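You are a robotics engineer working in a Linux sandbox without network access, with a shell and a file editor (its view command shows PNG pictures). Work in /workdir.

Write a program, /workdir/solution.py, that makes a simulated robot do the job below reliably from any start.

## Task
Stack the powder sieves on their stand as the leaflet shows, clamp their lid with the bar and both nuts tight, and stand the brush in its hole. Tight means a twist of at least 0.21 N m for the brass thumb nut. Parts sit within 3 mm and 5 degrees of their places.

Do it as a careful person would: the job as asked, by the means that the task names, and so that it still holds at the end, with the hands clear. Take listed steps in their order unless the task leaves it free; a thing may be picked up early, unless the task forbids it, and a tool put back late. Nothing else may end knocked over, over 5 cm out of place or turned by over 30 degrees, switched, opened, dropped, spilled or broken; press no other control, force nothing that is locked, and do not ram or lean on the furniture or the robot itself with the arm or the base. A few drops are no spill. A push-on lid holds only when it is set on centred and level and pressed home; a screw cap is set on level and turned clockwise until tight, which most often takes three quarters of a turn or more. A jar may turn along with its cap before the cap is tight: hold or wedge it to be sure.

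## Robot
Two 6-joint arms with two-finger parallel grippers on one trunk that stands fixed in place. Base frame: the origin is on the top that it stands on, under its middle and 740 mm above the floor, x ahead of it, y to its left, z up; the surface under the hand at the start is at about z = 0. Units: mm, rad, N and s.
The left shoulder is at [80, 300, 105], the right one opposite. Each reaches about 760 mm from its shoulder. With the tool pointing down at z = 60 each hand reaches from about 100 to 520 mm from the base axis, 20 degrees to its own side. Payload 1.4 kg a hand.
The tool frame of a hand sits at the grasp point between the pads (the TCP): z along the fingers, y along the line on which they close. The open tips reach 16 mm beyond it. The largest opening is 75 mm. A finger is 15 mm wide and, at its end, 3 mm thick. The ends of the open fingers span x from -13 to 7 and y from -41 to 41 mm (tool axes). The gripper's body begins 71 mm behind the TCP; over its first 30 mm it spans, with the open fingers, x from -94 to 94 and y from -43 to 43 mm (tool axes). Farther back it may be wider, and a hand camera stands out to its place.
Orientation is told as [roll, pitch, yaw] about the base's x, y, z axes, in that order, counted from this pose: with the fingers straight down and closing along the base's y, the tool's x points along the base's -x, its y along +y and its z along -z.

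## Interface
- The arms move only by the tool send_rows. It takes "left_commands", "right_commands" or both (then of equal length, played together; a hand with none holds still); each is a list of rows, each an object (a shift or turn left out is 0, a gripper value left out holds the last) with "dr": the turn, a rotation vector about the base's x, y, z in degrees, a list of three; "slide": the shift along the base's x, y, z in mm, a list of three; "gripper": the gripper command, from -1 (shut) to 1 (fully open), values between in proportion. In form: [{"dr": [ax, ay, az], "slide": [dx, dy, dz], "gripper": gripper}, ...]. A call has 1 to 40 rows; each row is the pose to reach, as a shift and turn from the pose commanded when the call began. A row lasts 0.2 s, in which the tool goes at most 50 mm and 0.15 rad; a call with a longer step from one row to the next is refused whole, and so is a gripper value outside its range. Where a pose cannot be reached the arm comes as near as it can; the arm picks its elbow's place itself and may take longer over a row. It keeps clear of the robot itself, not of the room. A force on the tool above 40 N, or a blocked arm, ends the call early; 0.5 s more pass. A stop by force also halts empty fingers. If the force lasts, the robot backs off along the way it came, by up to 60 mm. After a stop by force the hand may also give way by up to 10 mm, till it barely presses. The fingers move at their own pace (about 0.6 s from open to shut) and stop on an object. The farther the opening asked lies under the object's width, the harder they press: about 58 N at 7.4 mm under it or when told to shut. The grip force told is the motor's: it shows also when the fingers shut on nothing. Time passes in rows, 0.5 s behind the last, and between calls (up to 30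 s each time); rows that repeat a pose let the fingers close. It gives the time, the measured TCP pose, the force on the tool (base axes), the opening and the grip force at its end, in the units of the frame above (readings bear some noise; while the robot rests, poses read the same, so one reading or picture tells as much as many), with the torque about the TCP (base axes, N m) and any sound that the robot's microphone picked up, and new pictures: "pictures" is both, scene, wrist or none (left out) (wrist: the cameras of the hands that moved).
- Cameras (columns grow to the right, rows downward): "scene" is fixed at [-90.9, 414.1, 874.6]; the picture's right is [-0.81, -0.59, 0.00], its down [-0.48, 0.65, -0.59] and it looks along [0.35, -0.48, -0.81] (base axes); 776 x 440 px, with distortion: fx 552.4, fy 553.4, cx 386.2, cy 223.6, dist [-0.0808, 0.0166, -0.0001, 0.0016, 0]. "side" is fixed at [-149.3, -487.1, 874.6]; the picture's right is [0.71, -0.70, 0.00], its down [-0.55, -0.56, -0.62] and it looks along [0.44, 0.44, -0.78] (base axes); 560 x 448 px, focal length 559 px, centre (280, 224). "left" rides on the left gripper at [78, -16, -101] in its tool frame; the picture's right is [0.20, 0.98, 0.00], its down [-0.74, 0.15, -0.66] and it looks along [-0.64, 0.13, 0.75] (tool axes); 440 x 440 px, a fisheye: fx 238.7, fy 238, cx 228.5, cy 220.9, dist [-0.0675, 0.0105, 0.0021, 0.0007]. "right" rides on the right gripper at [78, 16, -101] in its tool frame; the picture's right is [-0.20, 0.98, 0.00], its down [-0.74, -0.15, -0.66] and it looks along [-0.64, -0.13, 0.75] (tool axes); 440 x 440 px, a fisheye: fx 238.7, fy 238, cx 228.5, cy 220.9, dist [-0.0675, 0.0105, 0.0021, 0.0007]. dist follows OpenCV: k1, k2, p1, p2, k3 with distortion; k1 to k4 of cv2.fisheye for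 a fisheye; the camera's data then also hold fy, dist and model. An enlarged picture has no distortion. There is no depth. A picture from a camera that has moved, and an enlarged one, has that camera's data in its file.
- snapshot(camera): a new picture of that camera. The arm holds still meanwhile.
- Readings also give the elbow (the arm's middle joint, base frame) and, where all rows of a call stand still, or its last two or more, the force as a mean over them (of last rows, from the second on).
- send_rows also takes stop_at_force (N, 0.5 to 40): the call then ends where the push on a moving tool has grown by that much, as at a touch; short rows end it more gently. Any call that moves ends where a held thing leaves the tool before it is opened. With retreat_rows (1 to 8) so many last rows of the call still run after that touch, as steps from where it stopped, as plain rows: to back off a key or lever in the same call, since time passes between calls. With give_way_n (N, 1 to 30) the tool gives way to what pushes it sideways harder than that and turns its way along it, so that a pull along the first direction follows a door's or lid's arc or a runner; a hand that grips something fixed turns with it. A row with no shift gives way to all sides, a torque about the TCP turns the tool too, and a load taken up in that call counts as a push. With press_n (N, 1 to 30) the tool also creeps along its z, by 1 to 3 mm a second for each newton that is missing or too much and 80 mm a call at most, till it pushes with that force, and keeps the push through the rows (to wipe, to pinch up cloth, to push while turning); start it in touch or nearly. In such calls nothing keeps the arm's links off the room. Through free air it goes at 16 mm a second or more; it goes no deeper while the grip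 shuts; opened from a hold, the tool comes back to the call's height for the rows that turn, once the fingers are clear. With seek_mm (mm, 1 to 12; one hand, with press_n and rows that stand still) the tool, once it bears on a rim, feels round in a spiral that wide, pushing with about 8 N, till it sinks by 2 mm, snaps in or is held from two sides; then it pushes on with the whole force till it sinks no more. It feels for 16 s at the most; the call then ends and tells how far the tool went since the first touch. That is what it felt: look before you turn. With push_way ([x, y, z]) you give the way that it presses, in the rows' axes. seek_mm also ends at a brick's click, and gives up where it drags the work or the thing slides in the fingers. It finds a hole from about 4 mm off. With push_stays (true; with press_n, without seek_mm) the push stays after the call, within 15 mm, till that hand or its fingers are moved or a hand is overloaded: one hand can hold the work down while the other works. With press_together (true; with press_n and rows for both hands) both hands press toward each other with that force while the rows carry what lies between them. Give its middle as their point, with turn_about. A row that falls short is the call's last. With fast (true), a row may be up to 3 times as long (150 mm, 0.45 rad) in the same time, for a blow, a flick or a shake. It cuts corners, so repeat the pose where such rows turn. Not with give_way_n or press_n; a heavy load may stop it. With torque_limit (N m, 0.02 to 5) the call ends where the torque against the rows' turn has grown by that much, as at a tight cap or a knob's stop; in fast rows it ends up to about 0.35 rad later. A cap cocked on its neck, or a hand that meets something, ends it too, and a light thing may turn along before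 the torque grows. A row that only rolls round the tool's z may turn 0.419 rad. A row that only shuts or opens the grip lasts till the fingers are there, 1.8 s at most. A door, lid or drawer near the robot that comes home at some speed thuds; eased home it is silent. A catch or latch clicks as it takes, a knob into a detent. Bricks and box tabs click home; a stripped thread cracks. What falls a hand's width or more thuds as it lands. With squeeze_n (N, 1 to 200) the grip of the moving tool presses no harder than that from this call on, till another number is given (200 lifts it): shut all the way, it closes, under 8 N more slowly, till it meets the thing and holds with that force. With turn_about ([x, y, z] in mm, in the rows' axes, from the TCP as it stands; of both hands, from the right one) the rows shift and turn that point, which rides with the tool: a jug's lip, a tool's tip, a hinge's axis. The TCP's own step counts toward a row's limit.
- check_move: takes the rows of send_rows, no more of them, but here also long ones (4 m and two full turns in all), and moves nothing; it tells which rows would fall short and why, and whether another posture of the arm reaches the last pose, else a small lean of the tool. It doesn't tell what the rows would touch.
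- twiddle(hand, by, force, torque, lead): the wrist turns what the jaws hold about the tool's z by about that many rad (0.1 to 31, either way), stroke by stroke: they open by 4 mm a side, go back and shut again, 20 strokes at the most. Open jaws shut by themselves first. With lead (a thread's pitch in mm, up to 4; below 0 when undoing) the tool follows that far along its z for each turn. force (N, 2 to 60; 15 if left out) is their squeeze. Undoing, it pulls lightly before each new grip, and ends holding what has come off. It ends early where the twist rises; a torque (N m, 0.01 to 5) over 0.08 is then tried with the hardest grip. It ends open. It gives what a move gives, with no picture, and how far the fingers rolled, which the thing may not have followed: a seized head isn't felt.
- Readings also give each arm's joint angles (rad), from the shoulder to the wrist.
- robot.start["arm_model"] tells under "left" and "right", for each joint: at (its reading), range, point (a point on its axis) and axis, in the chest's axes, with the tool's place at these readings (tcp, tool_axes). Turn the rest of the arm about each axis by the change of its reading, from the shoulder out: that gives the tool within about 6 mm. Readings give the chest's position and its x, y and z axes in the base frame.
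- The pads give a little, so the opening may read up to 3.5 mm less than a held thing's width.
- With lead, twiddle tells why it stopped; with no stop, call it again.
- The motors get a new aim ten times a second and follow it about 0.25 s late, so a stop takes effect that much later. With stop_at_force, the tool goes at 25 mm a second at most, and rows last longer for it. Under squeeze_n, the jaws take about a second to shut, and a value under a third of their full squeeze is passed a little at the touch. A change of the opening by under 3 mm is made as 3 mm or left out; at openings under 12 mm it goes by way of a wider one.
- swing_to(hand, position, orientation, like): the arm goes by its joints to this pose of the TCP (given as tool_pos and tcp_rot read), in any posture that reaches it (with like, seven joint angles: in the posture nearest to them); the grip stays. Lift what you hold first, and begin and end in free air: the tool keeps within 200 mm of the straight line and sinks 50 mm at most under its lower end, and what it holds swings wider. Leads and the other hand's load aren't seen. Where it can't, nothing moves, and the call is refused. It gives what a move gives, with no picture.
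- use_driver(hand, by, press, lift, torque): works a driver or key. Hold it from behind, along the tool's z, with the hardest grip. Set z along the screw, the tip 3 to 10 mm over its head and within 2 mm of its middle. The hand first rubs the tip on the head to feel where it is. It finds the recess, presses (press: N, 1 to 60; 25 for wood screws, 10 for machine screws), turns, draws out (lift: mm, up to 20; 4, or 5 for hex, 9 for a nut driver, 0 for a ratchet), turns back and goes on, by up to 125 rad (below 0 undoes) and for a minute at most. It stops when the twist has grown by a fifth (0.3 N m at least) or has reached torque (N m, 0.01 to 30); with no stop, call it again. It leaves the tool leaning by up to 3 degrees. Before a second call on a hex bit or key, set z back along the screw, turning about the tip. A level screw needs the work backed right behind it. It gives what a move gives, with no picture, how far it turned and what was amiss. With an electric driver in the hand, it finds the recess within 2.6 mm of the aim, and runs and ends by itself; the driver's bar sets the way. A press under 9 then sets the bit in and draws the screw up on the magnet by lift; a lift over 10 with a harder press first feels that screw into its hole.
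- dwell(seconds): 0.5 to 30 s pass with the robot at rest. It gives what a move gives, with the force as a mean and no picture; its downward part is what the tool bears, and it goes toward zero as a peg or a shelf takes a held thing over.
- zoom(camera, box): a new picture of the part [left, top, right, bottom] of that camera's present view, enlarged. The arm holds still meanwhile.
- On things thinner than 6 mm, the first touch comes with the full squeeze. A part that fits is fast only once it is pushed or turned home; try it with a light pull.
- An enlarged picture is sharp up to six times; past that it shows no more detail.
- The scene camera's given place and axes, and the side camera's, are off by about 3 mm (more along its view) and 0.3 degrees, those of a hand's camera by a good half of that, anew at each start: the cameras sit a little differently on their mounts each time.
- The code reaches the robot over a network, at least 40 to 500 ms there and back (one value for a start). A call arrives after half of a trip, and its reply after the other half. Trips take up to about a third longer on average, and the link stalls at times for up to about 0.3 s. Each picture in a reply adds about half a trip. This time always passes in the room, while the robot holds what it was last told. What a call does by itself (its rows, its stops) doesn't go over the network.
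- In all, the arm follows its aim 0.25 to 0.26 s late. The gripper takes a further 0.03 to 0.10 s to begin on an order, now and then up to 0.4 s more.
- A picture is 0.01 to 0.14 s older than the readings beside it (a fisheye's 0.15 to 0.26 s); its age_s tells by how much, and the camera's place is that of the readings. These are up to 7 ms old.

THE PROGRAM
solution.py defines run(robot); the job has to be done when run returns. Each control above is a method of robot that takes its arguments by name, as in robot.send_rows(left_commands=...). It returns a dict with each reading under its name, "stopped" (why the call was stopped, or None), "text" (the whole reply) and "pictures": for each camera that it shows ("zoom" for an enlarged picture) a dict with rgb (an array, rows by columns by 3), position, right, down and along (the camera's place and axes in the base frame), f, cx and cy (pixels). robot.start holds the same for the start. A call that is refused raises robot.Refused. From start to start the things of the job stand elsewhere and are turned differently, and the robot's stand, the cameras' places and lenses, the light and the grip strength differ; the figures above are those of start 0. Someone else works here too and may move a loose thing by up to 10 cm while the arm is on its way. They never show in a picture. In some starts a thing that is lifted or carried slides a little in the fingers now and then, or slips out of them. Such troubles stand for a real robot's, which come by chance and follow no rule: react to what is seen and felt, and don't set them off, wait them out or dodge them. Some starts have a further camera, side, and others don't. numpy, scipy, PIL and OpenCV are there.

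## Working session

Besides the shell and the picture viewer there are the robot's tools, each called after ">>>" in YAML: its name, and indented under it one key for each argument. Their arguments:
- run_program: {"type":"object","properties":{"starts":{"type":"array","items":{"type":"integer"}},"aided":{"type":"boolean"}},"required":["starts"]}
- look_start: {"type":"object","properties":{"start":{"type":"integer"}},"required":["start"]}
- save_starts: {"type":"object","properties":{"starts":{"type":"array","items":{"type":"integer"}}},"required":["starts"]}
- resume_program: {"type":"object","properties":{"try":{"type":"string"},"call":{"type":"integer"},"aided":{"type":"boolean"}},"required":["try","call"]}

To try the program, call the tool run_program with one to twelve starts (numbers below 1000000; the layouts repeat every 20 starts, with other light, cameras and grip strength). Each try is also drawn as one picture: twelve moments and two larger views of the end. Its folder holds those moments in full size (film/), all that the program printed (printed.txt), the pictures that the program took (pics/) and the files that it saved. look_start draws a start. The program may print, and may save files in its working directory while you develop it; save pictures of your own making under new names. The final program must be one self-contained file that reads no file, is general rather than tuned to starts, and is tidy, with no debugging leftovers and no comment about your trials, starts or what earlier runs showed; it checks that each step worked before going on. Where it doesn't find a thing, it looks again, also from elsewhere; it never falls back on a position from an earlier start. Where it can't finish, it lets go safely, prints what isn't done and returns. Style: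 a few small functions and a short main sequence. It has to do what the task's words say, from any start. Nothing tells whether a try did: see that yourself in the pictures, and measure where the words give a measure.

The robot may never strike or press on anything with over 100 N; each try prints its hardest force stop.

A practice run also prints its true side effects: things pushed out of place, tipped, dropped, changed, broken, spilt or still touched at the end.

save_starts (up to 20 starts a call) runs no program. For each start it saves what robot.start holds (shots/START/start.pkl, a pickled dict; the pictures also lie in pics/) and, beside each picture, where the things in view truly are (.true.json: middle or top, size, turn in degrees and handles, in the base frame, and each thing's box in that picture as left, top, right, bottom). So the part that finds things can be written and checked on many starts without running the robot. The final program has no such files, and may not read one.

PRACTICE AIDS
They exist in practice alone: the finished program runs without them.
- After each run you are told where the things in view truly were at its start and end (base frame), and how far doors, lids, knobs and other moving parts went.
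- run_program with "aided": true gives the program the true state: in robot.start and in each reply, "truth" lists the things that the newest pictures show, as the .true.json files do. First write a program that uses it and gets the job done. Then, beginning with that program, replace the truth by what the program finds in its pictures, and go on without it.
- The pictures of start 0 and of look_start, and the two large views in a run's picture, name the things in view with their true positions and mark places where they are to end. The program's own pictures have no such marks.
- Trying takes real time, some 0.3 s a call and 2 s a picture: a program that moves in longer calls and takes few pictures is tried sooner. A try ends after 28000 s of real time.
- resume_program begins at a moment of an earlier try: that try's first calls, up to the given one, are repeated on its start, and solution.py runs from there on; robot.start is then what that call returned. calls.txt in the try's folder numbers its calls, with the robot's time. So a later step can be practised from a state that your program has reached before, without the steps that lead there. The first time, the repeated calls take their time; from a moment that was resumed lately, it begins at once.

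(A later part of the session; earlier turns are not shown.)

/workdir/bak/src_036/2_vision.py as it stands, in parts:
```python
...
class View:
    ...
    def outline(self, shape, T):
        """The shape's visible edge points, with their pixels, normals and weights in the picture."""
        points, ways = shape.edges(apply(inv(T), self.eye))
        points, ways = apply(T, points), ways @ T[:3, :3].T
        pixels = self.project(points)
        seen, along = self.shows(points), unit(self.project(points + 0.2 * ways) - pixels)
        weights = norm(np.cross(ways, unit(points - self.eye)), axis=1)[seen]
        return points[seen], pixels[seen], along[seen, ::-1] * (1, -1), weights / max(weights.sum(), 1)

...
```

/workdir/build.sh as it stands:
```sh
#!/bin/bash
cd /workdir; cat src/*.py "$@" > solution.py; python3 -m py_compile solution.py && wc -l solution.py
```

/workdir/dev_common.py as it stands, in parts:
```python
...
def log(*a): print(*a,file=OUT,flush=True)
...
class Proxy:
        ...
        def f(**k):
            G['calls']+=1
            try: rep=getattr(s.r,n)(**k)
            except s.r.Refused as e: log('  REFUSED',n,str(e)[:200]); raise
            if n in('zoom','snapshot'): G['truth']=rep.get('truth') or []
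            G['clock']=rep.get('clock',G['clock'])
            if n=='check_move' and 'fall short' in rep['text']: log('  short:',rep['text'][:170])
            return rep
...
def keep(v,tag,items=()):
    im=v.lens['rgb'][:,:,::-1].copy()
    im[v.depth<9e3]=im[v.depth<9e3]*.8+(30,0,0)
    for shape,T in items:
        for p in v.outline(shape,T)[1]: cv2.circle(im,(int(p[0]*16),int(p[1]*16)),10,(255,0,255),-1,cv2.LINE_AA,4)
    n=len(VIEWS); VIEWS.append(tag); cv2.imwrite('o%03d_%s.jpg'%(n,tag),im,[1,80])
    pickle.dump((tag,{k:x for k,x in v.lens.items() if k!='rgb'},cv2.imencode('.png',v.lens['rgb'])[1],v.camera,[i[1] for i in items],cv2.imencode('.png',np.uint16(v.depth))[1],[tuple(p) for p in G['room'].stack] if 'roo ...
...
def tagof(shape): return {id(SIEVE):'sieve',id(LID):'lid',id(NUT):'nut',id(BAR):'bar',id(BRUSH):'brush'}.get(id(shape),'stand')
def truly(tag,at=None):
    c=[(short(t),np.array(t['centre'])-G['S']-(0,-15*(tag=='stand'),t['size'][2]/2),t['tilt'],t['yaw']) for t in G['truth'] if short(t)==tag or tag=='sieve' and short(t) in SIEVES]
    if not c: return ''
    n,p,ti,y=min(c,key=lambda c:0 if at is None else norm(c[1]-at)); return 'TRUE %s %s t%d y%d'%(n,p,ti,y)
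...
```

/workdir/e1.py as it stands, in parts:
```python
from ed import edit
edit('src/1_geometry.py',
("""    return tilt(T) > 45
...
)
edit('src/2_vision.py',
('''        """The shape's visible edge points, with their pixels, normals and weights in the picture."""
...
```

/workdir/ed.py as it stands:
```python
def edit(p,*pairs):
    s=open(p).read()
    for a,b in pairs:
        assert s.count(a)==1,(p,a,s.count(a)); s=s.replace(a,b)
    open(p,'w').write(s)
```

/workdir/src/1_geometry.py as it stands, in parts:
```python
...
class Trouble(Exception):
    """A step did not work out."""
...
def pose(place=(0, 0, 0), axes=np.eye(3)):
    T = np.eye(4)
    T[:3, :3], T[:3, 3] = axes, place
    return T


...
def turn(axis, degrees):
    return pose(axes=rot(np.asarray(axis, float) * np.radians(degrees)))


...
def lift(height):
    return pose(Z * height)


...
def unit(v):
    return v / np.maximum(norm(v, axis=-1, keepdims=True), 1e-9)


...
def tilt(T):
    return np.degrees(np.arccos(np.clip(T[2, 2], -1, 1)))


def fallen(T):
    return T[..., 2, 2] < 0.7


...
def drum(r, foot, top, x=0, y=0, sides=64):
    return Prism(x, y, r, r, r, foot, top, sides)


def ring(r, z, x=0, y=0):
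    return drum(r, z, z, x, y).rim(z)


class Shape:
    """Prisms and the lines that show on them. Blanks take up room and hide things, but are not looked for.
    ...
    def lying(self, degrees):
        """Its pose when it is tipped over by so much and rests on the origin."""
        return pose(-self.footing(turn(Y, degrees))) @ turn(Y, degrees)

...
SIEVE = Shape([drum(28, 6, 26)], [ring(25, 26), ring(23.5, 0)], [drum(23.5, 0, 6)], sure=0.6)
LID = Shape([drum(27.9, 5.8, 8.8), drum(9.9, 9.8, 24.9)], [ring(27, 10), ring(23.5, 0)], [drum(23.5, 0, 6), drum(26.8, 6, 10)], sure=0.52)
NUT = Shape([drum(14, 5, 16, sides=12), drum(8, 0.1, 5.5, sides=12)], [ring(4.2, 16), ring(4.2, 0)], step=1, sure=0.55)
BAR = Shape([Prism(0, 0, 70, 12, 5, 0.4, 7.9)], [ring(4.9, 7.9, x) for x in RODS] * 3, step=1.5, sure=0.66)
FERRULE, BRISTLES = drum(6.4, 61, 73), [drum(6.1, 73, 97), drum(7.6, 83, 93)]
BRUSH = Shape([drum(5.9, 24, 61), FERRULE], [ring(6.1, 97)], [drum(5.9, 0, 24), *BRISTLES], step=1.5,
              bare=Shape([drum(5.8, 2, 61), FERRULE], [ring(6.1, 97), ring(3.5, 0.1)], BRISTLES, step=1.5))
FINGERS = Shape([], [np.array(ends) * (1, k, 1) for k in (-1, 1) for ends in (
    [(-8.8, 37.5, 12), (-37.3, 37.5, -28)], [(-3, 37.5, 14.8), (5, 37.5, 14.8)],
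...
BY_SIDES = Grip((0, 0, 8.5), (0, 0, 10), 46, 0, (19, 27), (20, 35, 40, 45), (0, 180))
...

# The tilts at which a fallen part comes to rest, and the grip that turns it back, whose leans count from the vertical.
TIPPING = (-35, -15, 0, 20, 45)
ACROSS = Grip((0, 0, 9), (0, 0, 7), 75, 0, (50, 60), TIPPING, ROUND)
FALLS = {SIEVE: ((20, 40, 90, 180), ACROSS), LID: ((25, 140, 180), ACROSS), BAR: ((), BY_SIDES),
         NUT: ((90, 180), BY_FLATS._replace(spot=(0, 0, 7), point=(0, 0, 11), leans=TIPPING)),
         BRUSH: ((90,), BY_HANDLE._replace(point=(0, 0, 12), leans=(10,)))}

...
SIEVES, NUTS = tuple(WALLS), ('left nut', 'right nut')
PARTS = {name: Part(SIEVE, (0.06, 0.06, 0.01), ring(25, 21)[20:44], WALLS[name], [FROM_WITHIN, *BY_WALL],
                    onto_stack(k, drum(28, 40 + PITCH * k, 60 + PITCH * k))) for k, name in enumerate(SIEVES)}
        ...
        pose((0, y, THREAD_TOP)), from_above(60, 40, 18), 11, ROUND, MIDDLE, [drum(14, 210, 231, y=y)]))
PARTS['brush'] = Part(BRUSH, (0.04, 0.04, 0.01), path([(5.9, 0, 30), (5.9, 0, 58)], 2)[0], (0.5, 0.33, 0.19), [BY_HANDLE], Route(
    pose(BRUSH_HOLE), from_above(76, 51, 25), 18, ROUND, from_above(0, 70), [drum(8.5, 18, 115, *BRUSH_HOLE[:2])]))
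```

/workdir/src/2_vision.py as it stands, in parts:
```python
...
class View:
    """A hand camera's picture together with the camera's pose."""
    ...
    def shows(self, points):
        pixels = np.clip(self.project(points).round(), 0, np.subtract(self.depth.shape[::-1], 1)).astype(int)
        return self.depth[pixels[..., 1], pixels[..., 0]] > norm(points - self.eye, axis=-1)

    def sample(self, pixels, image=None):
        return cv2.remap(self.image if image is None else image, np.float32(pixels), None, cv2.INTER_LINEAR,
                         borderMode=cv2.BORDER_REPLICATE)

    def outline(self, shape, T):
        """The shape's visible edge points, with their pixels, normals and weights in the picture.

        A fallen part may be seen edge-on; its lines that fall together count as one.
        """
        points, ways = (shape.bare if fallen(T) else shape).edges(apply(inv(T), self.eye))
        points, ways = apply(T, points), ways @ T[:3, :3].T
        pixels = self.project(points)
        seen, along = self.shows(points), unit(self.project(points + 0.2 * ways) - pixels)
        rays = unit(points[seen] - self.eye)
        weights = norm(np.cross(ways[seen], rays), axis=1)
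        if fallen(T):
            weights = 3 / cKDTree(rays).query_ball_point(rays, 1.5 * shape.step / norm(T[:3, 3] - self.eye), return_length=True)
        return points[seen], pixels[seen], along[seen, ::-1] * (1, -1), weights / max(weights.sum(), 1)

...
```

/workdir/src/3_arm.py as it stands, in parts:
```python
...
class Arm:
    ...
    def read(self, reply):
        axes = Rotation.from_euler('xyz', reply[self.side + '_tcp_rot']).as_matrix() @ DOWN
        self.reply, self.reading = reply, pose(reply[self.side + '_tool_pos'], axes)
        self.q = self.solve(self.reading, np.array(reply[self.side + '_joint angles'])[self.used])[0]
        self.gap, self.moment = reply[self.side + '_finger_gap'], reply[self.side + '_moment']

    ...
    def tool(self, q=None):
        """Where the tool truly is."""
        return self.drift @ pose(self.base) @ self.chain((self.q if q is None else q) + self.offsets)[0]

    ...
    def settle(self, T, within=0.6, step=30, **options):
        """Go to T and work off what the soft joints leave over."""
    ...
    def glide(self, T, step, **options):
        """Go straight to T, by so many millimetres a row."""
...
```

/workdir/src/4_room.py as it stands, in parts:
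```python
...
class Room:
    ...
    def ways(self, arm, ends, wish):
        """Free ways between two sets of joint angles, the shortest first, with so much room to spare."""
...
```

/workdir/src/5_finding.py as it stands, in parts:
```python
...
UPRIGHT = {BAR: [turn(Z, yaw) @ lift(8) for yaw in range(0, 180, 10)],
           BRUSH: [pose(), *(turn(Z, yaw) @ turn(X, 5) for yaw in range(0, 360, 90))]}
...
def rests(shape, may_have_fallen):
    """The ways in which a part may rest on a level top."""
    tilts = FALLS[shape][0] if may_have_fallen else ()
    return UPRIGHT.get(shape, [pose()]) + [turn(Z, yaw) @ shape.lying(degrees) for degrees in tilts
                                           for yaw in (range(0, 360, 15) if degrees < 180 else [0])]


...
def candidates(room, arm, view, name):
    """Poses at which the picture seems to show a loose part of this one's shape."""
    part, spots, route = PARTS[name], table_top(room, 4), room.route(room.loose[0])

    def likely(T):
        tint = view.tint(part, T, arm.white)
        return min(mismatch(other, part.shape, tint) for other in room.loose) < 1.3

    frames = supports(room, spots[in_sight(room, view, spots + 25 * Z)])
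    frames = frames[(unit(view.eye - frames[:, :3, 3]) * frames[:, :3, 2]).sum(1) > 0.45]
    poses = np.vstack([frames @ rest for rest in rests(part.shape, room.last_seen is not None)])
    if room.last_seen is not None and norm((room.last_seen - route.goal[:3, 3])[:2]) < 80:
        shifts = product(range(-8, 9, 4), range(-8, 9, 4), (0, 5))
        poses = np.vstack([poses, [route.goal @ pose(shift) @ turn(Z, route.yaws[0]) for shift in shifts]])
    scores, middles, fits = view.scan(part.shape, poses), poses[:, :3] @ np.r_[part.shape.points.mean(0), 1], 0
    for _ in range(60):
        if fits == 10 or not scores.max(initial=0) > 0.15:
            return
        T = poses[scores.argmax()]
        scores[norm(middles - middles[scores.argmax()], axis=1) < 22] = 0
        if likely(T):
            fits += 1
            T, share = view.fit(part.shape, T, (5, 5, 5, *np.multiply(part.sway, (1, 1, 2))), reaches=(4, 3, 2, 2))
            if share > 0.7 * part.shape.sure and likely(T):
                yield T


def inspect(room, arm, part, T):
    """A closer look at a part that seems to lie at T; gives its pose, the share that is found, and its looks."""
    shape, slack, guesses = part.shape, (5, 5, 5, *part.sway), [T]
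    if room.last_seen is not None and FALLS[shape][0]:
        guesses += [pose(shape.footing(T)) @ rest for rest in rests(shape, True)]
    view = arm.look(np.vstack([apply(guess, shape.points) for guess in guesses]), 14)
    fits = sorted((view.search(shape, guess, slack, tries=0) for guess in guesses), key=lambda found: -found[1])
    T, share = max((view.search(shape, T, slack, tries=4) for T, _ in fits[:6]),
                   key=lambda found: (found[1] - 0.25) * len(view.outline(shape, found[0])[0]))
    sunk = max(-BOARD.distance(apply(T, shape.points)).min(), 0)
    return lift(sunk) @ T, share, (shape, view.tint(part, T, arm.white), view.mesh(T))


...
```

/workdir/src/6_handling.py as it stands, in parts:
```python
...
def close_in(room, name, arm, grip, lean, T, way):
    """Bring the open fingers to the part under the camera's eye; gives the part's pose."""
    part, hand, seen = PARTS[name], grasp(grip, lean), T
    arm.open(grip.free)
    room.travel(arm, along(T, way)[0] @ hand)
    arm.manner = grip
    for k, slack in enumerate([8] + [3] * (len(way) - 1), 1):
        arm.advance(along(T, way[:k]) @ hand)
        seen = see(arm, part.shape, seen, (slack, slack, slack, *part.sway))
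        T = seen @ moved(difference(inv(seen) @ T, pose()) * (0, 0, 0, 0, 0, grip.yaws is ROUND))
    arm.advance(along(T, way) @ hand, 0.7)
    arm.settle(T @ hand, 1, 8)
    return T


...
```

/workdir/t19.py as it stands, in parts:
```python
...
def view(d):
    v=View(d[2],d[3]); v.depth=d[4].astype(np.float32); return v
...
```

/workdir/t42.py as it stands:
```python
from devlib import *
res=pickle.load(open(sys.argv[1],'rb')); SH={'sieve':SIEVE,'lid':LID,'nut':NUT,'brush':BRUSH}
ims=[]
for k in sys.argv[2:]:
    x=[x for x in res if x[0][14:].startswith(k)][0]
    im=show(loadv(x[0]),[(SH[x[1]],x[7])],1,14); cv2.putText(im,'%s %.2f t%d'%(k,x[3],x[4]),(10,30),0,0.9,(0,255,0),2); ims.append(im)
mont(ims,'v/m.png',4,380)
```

View /workdir/v/m.png

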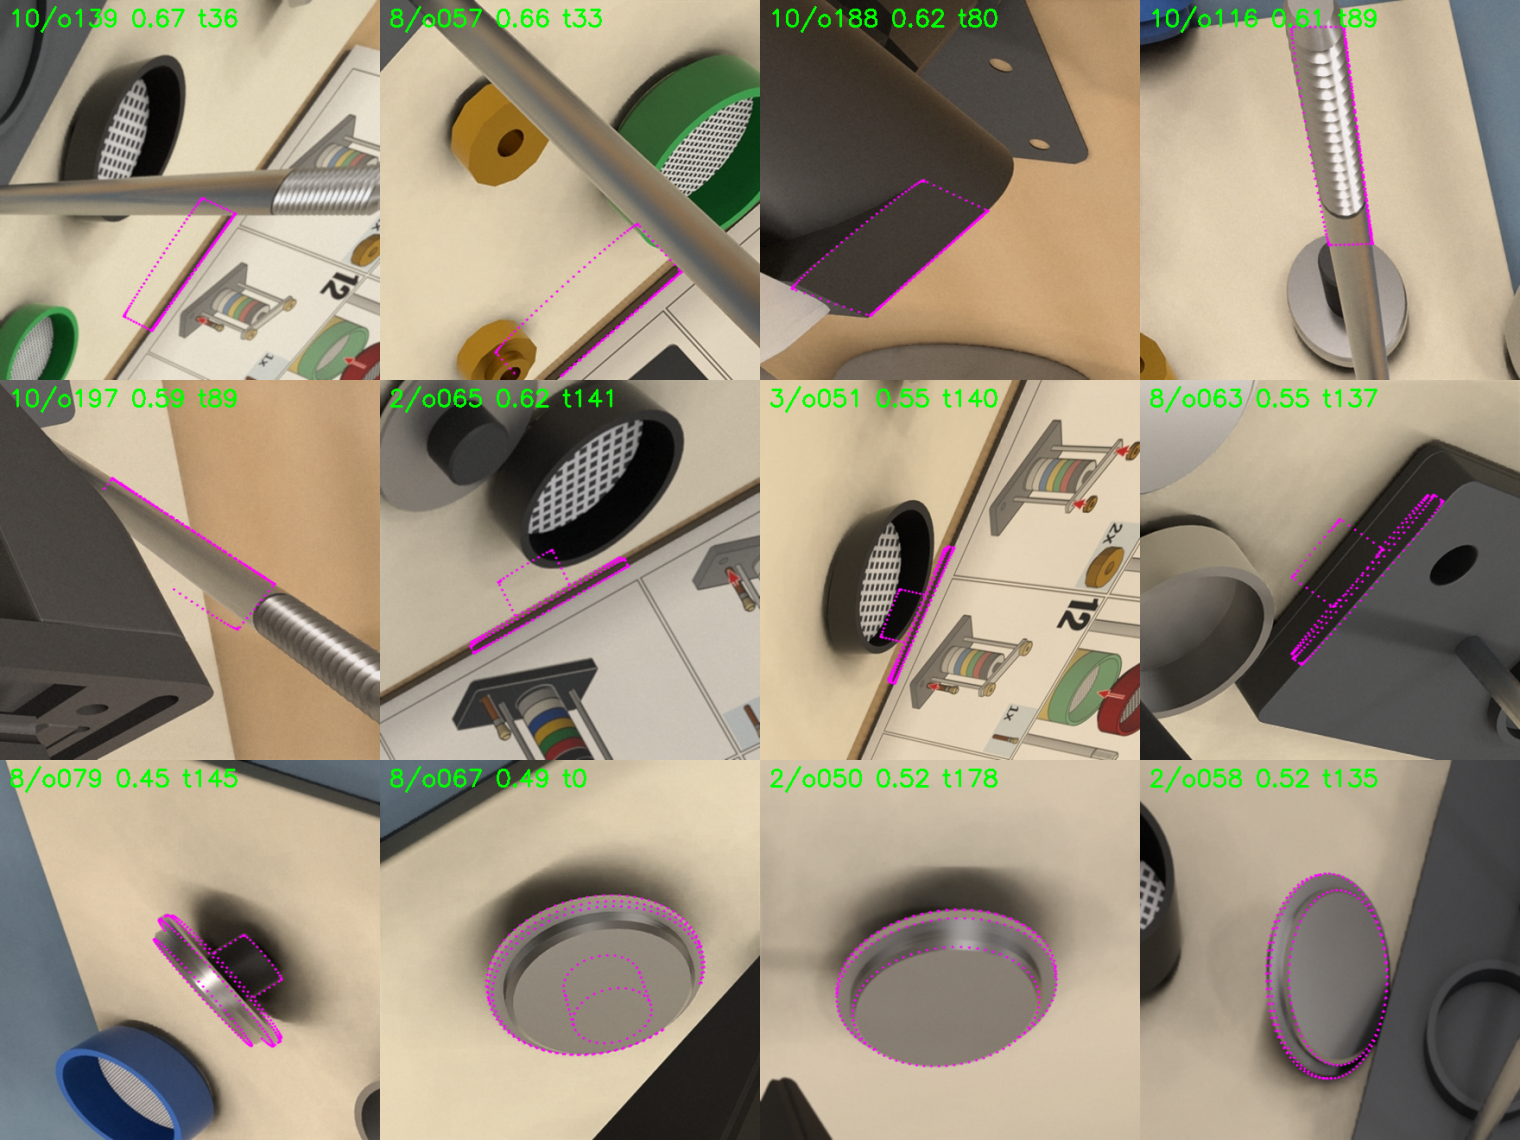

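```bash
cd /workdir; cat > e2.py <<'EOF'
from ed import edit
edit('src/1_geometry.py',
("""# The tilts at which a fallen part comes to rest, and the grip that turns it back, whose leans count from the vertical.
""","""# The tilts at which a dropped part comes to rest, each with the number of bearings to try, and the grip that turns
# a fallen part back, whose leans count from the vertical.
"""),
("""FALLS = {SIEVE: ((20, 40, 90, 180), ACROSS), LID: ((25, 140, 180), ACROSS), BAR: ((), BY_SIDES),
         NUT: ((90, 180), BY""","""FALLS = {SIEVE: ({20: 9, 40: 16, 90: 24, 180: 1}, ACROSS), LID: ({25: 10, 140: 20, 180: 1}, ACROSS), BAR: ({}, BY_SIDES),
         NUT: ({90: 24, 180: 1}, BY"""),
("BRUSH: ((90,), BY","BRUSH: ({90: 48}, BY"),
)
edit('src/2_vision.py',
('''        """The shape's visible edge points, with their pixels, normals and weights in the picture.

        A fallen part may be seen edge-on; its lines that fall together count as one.
        """
''','''        """The shape's visible edge points, with their pixels, normals and weights in the picture."""
'''),
("""        rays = unit(points[seen] - self.eye)
        weights = norm(np.cross(ways[seen], rays), axis=1)
        if fallen(T):
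            weights = 3 / cKDTree(rays).query_ball_point(rays, 1.5 * shape.step / norm(T[:3, 3] - self.eye), return_length=True)
""","""        weights = norm(np.cross(ways, unit(points - self.eye)), axis=1)[seen]
"""),
("""    def sample(self, pixels""",'''    def facing(self, T):
        """The cosine of the angle between the z axis of T and the way to the eye."""
        return (unit(self.eye - T[..., :3, 3]) * T[..., :3, 2]).sum(-1)

    def edge_on(self, shape, T):
        """A flat part that is seen edge-on looks like any straight edge."""
        return (abs(self.facing(T)) < 0.3) & (shape is not BRUSH)

    def sample(self, pixels'''))
edit('src/5_finding.py',
("""    tilts = FALLS[shape][0] if may_have_fallen else ()
    return UPRIGHT.get(shape, [pose()]) + [turn(Z, yaw) @ shape.lying(degrees) for degrees in tilts
                                           for yaw in (range(0, 360, 15) if degrees < 180 else [0])]
""","""    tilts = FALLS[shape][0] if may_have_fallen else {}
    return UPRIGHT.get(shape, [pose()]) + [turn(Z, 360 * k / count) @ shape.lying(degrees)
                                           for degrees, count in tilts.items() for k in range(count)]
"""),
("""    frames = frames[(unit(view.eye - frames[:, :3, 3]) * frames[:, :3, 2]).sum(1) > 0.45]
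    poses = np.vstack([frames @ rest for rest in rests(part.shape, room.last_seen is not None)])
""","""    poses = np.vstack([frames[view.facing(frames) > 0.45] @ rest for rest in rests(part.shape, room.last_seen is not None)])
    poses = poses[~view.edge_on(part.shape, poses)]
"""),
("""    return lift(sunk) @ T, share, (""","""    return lift(sunk) @ T, 0 if view.edge_on(shape, T) else share, ("""),
)
EOF
python3 e2.py; export OMP_NUM_THREADS=1 OPENBLAS_NUM_THREADS=1; time python3 t41.py brush 0.5
```

```text
80
brush TRUE 33 [('5/o115', 0.52, 0.51, 93, 99), ('5/o087', 0.54, 0.54, 98, 99), ('7/o136', 0.54, 0.53, 89, 88), ('9/o096', 0.56, 0.62, 89, 88), ('1/o070', 0.57, 0.6, 90, 90), ('2/o079', 0.57, 0.57, 90, 88), ('7/o120', 0.58, 0.59, 88, 88), ('2/o102', 0.58, 0.57, 91, 88), ('9/o112', 0.6, 0.63, 89, 88), ('1/o089', 0.6, 0.53, 86, 88), ('6/o093', 0.61, 0.54, 89, 88), ('6/o080', 0.61, 0.68, 88, 88), ('5/o184', 0.61, 0.63, 99, 99), ('6/o072', 0.62, 0.67, 91, 88)]
brush FALSE 47 [('7/o142', 0.72, 0.72, 88), ('5/o191', 0.71, 0.54, 91), ('5/o192', 0.71, 0.7, 91), ('6/o096', 0.66, 0.65, 92), ('8/o162', 0.62, 0.54, 89), ('1/o069', 0.61, 0.55, 92), ('5/o126', 0.59, 0.51, 91), ('9/o104', 0.58, 0.54, 90), ('8/o131', 0.58, 0.56, 93), ('8/o208', 0.58, 0.54, 86), ('8/o120', 0.58, 0.53, 93), ('8/o124', 0.58, 0.54, 91), ('5/o096', 0.58, 0.59, 91), ('7/o140', 0.57, 0.52, 93)]
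real	2m7.896s
user	4m10.351s
sys	0m0.697s
```

```bash
cd /workdir; python3 t42.py t41_brush.pkl 7/o142 5/o191 6/o096 8/o162 5/o126 9/o104 8/o131 8/o208 5/o115 7/o136 9/o096 2/o079
```

```text
(no output)
```

View /workdir/v/m.png

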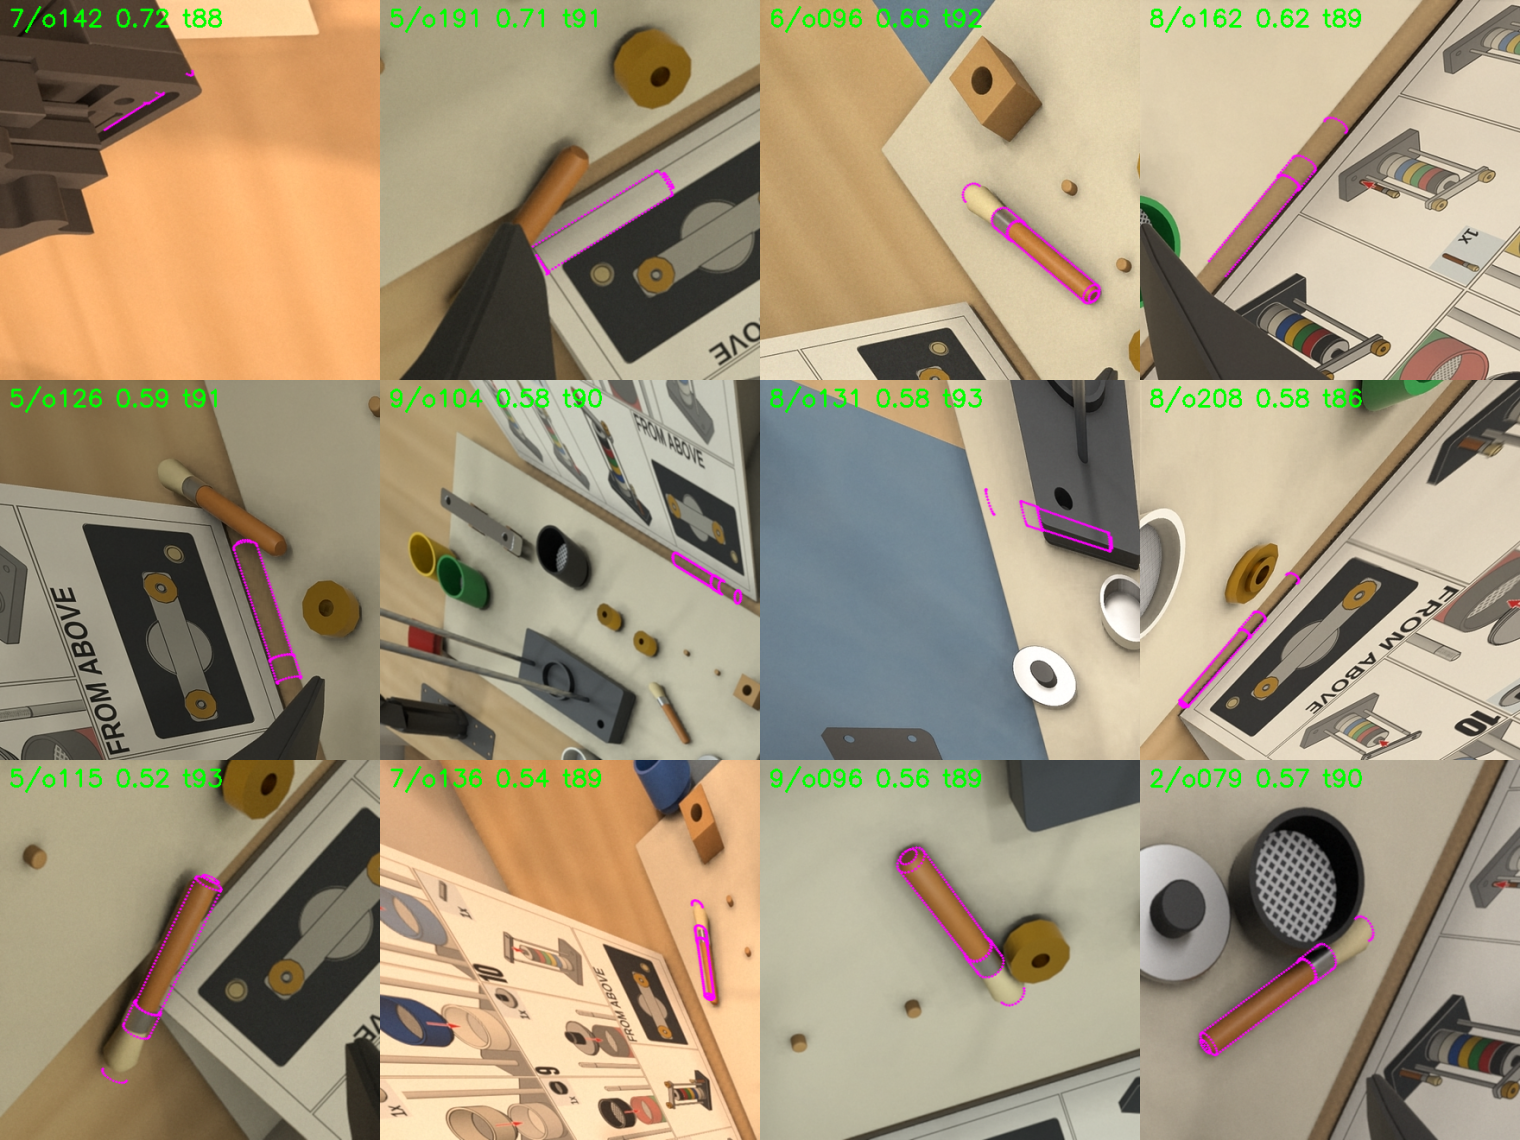

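```bash
cd /workdir; cat > e3.py <<'EOF'
from ed import edit
edit('src/1_geometry.py',
("""              bare=Shape([drum(5.8, 2, 61), FERRULE], [ring(6.1, 97), ring(3.5, 0.1)], BRISTLES, step=1.5))
""","""              bare=Shape([drum(5.8, 2, 61), FERRULE], [ring(6.1, 97), *[ring(4, 0.1), *map(FERRULE.rim, (61, 73))] * 2], BRISTLES, step=1.5))
"""))
edit('src/2_vision.py',
('''    def edge_on(self, shape, T):
        """A flat part that is seen edge-on looks like any straight edge."""
        return (abs(self.facing(T)) < 0.3) & (shape is not BRUSH)
''','''    def plain(self, shape, T):
        """Whether a part at T shows well enough to be told: most of it, and a flat one not edge-on."""
        points = shape.points[::len(shape.points) // 12] @ np.swapaxes(T[..., :3, :3], -1, -2) + T[..., None, :3, 3]
        return (self.shows(points).mean(-1) > 0.75) & ((abs(self.facing(T)) > 0.3) | (shape is BRUSH))
'''))
edit('src/5_finding.py',
("poses[~view.edge_on(part.shape, poses)]","poses[view.plain(part.shape, poses)]"),
("0 if view.edge_on(shape, T) else share","share * view.plain(shape, T)"))
EOF
python3 e3.py; export OMP_NUM_THREADS=1 OPENBLAS_NUM_THREADS=1; time python3 t41.py brush 0.5
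```

```text
80
brush TRUE 33 [('7/o152', 0.0, 0.74, 84, 88), ('7/o160', 0.38, 0.52, 93, 88), ('5/o115', 0.46, 0.51, 94, 99), ('7/o136', 0.51, 0.53, 90, 88), ('2/o102', 0.54, 0.57, 89, 88), ('2/o079', 0.55, 0.57, 89, 88), ('9/o096', 0.56, 0.62, 88, 88), ('1/o070', 0.57, 0.6, 89, 90), ('5/o087', 0.57, 0.54, 98, 99), ('7/o120', 0.58, 0.59, 88, 88), ('9/o102', 0.59, 0.64, 89, 88), ('1/o089', 0.59, 0.53, 87, 88), ('0/o077', 0.59, 0.64, 89, 88), ('7/o078', 0.59, 0.64, 88, 88)]
brush FALSE 47 [('1/o069', 0.61, 0.55, 91), ('8/o109', 0.55, 0.54, 9), ('8/o106', 0.54, 0.53, 5), ('2/o098', 0.52, 0.51, 2), ('8/o131', 0.5, 0.56, 88), ('8/o162', 0.5, 0.54, 93), ('6/o126', 0.49, 0.59, 90), ('8/o206', 0.49, 0.57, 90), ('2/o078', 0.48, 0.51, 93), ('5/o096', 0.48, 0.59, 91), ('9/o104', 0.47, 0.54, 91), ('6/o125', 0.47, 0.57, 90), ('8/o124', 0.47, 0.54, 91), ('8/o208', 0.46, 0.54, 90)]
real	2m16.185s
user	4m20.202s
sys	0m0.599s
```

```bash
cd /workdir; python3 t42.py t41_brush.pkl 8/o109 8/o106 2/o098 7/o152; for k in "8 109" "8 106" "2 98" "8 131" "8 162"; do set -- $k; grep -B1 "pic $2\$" runs/036_start$1/log.txt | head -1; done; grep -h "inspect brush" runs/035_*/log.txt | cut -c1-100 | head -40
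```

```text
  inspect brush [-32.  122.4  11.6] t7 0.54 [45 45 45] -0.8 TRUE brush [ 304.  -610.   -41.5] t88 y-122
  inspect brush [-60.8 -24.7  13.7] t3 0.53 [57 56 54] -1.0 TRUE brush [ 304.  -610.   -41.5] t88 y-122
  inspect brush [  -6.8 -108.2   29.5] t4 0.51 [40 39 40] -1.6 TRUE brush [179.  -42.  -29.5] t88 y155
  inspect brush [-71.8 -99.3  21.7] t92 0.56 [18 18 18] 0.0 TRUE brush [ 304.  -610.   -41.5] t88 y-122
  inspect brush [229.3  -1.3  23.3] t89 0.54 [70 61 49] 0.0 TRUE brush [ 304.  -610.   -41.5] t88 y-122
```

View /workdir/v/m.png

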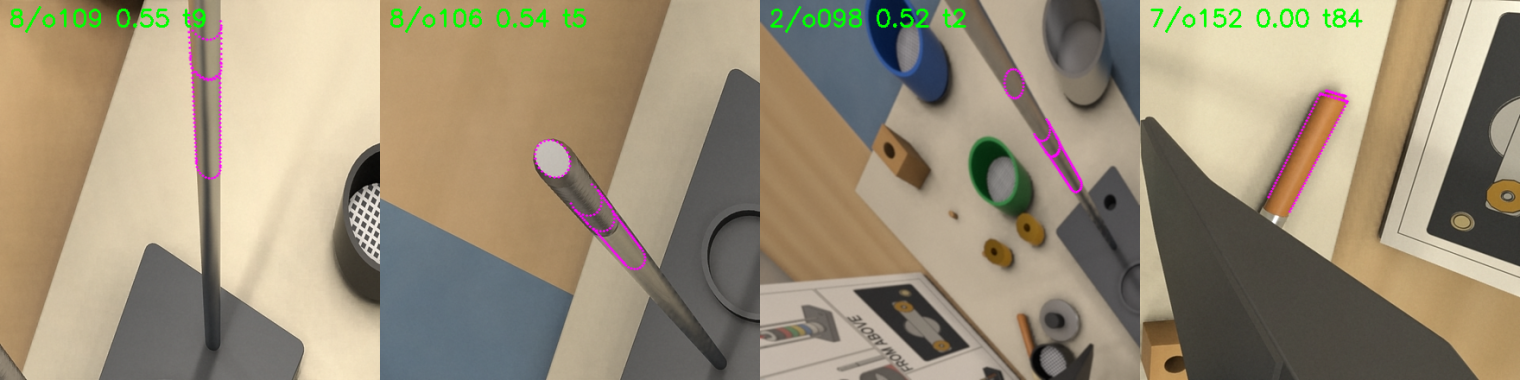

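```bash
cd /workdir; cat > e4.py <<'EOF'
from ed import edit
edit('src/1_geometry.py',("(0.5, 0.33, 0.19)","(0.54, 0.36, 0.21)"))
edit('src/6_handling.py',
("""    arm.settle(T @ hand, 1, 8)
    return T
""","""    if fallen(T):
        arm.glide(T @ hand, 4, stop_at_force=10)
    else:
        arm.settle(T @ hand, 1, 8)
    return T
"""))
EOF
python3 e4.py; grep -h -B3 -A2 "PRINT.*held thing left" runs/03[045]_*/log.txt | grep -v "^   see\|^--" | cut -c1-230 | sed 's/stopped in row/row/; s/the held thing left the tool.*measured one//'
```

```text
   grip 18.6 49.9 F [-1.2  2.5  0.4]
  NOTE right ['row 5 (right hand): '] F [ 0.1 -0.9  0.1] gap 0.0 at [ -59.7 -352.4  112.6] [t970 c717 cpu111 22:49]
PRINT lid: row 5 (right hand):  [t970 c717 cpu111 22:49]
     send < _logged < follow < travel < put < install < persist
 view 206 left [213.3  21.7 219.2] [t982 c725 cpu112 22:49]
   stroke left [  1.   56.  206.7  -0.2  -0.8 -89. ] F [-4.7 -2.5 -6.5] [-0.05, 0.09, 0.18] 27.0
  NOTE left ['row 18 (left hand): '] F [-0.2  2.   0.8] gap 0.0 at [ -5.7  82.4 217.8] [t2498 c1627 cpu188 23:46]
   stroke left [ -5.7  77.1 197.2   3.    4.5 -87.4] F [-0.2  2.   0.8] [-0.06, 0.03, -0.02] 0.0
PRINT tightening the nuts: row 18 (left hand):  [t2498 c1627 cpu188 23:46]
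     send < _logged < follow < swing < stroke < tighten < persist
 view 395 left [-102.2   -1.6  221.1] [t2524 c1642 cpu189 23:47]
   grip 4.9 50.2 F [1.9 1.3 7.6]
  NOTE right ['row 7 (right hand): '] F [ 1.   1.3 -0.4] gap 0.0 at [-131.7 -221.8   80.5] [t173 c106 cpu54 03:32]
PRINT pan: row 7 (right hand):  [t173 c106 cpu54 03:32]
     command < command < follow < back_out < take < install < persist
 view 53 left [ -2.4  66.3 208.4] [t184 c113 cpu55 03:32]
   grip 26.8 60.2 F [-0.6  1.1  0.3]
  NOTE right ['heard: thud', 'row 6 (right hand): '] F [ 1.5  0.8 -1.5] gap 0.0 at [127.9 -28.7 218.2] [t900 c791 cpu119 04:53]
PRINT left nut: row 6 (right hand):  [t900 c791 cpu119 04:53]
     command < command < follow < travel < put < install < persist
 view 229 left [166.2 101.6 194.7] [t910 c799 cpu120 04:53]
   grip 22.8 60.5 F [-0.6 -0.5 -0.5]
  NOTE left ['row 6 (left hand): '] F [-0.4 -0.1  0.4] gap 0.0 at [121.2 116.1 163.1] [t966 c739 cpu125 04:53]
PRINT bar: row 6 (left hand):  [t966 c739 cpu125 04:53]
     command < command < follow < travel < put < install < persist
 view 205 left [ 46.3 119.9 200.4] [t978 c747 cpu125 04:53]
   grip 25.7 60.7 F [-3.8  0.   0.3]
  NOTE right ['heard: thud', 'row 8 (right hand): '] F [ 1.3 -0.2  1.9] gap 0.0 at [ 62.8 -86.7 240.3] [t1236 c943 cpu168 04:58]
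PRINT right nut: row 8 (right hand):  [t1236 c943 cpu168 04:58]
     command < command < follow < travel < put < install < persist
 view 250 left [ 87.  136.1 191.9] [t1247 c951 cpu169 04:58]
 plan red [  25.6 -174.2   12. ] t0 route ('left', (0, 0, 26), 12, 0, 2, 18, (0, 2, 12)) [t906 c539 cpu103 04:50]
  NOTE left ['row 8 (left hand): '] F [ 0.1 -0.8 -0.4] gap 0.0 at [ 24.5 177.  156.1] [t916 c542 cpu106 04:50]
PRINT red: row 8 (left hand):  [t916 c542 cpu106 04:50]
     command < command < follow < travel < set_down < clear_hands < persist
 view 152 left [-95.4  58.  257.7] [t927 c550 cpu106 04:50]
   grip 18.6 55.6 F [ 0.7 -0.5  1.1]
  NOTE right ['heard: thud', 'row 9 (right hand): '] F [-0.1 -0.4  0. ] gap 0.0 at [  54.  -204.8  231.6] [t937 c612 cpu125 04:52]
PRINT lid: row 9 (right hand):  [t937 c612 cpu125 04:52]
     command < command < follow < travel < put < install < persist
 view 204 left [ 24.8  81.7 213.4] [t949 c620 cpu126 04:52]
```

```bash
cd /workdir; cp dev_x.py bak/dev_drop036.py; cat > dev_x.py <<'EOF'
_inspect=inspect
def inspect(room,arm,part,T):
    View.search=_search
    v=[]; l=arm.look; arm.look=lambda *a:(v.append(l(*a)),v[-1])[1]
    try: r=_inspect(room,arm,part,T)
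    finally: View.search=_s; del arm.look
    log('  inspect',tagof(part.shape),r[0][:3,3],'t%.0f'%tilt(r[0]),'%.2f'%r[1],(r[2][1]*100).astype(int),'%.1f'%r[2][2],truly(tagof(part.shape),r[0][:3,3]))
    log('  pic',keep(v[0],'insp'+tagof(part.shape),[(part.shape,r[0])]))
    return r
_command2=command
def command(motions,*a,**k):
    arm=next(iter(motions)); f=__import__('sys')._getframe
    if f(1).f_code.co_name=='stroke':
        def stroke(): return _command2(motions,*a,**k)
        return stroke()
    if arm.load in G.get('drops',()) and f(2).f_code.co_name=='travel' and len(motions[arm])>5:
        name=arm.load; G['drops'].remove(name); n=min(len(motions[arm]),int(G['rng'].integers(6,12)))
        rows=arm.rows(motions[arm][:n]); rows[arm.side+'_commands'][n-4]['gripper']=arm.manner.free/37.5-1
        arm.read(arm.robot.send_rows(**rows)); arm.aim=arm.reading
        arm.robot.dwell(seconds=2); arm.robot.snapshot(camera='scene')
        log('DROP',name,arm.tool()[:3,3],'LANDED',truly(tagof(PARTS[name].shape) if name not in SIEVES else name,arm.tool()[:3,3]*(1,1,0)))
        raise Trouble('injected drop')
    return _command2(motions,*a,**k)
_run0=_run
def _run(robot):
    G['limit']=3200; G['rng']=rng=np.random.default_rng(int(robot.start['pictures']['left']['rgb'].sum()))
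    G['drops']=[str(x) for x in rng.choice([SIEVES[rng.integers(7)],'lid','bar',NUTS[rng.integers(2)],'brush'],2,replace=False,p=[.3,.15,.15,.2,.2])]
    log('DROPS',G['drops']); _run0(robot)
EOF
./build.sh dev_common.py dev_x.py
```

```text
1506 solution.py
```

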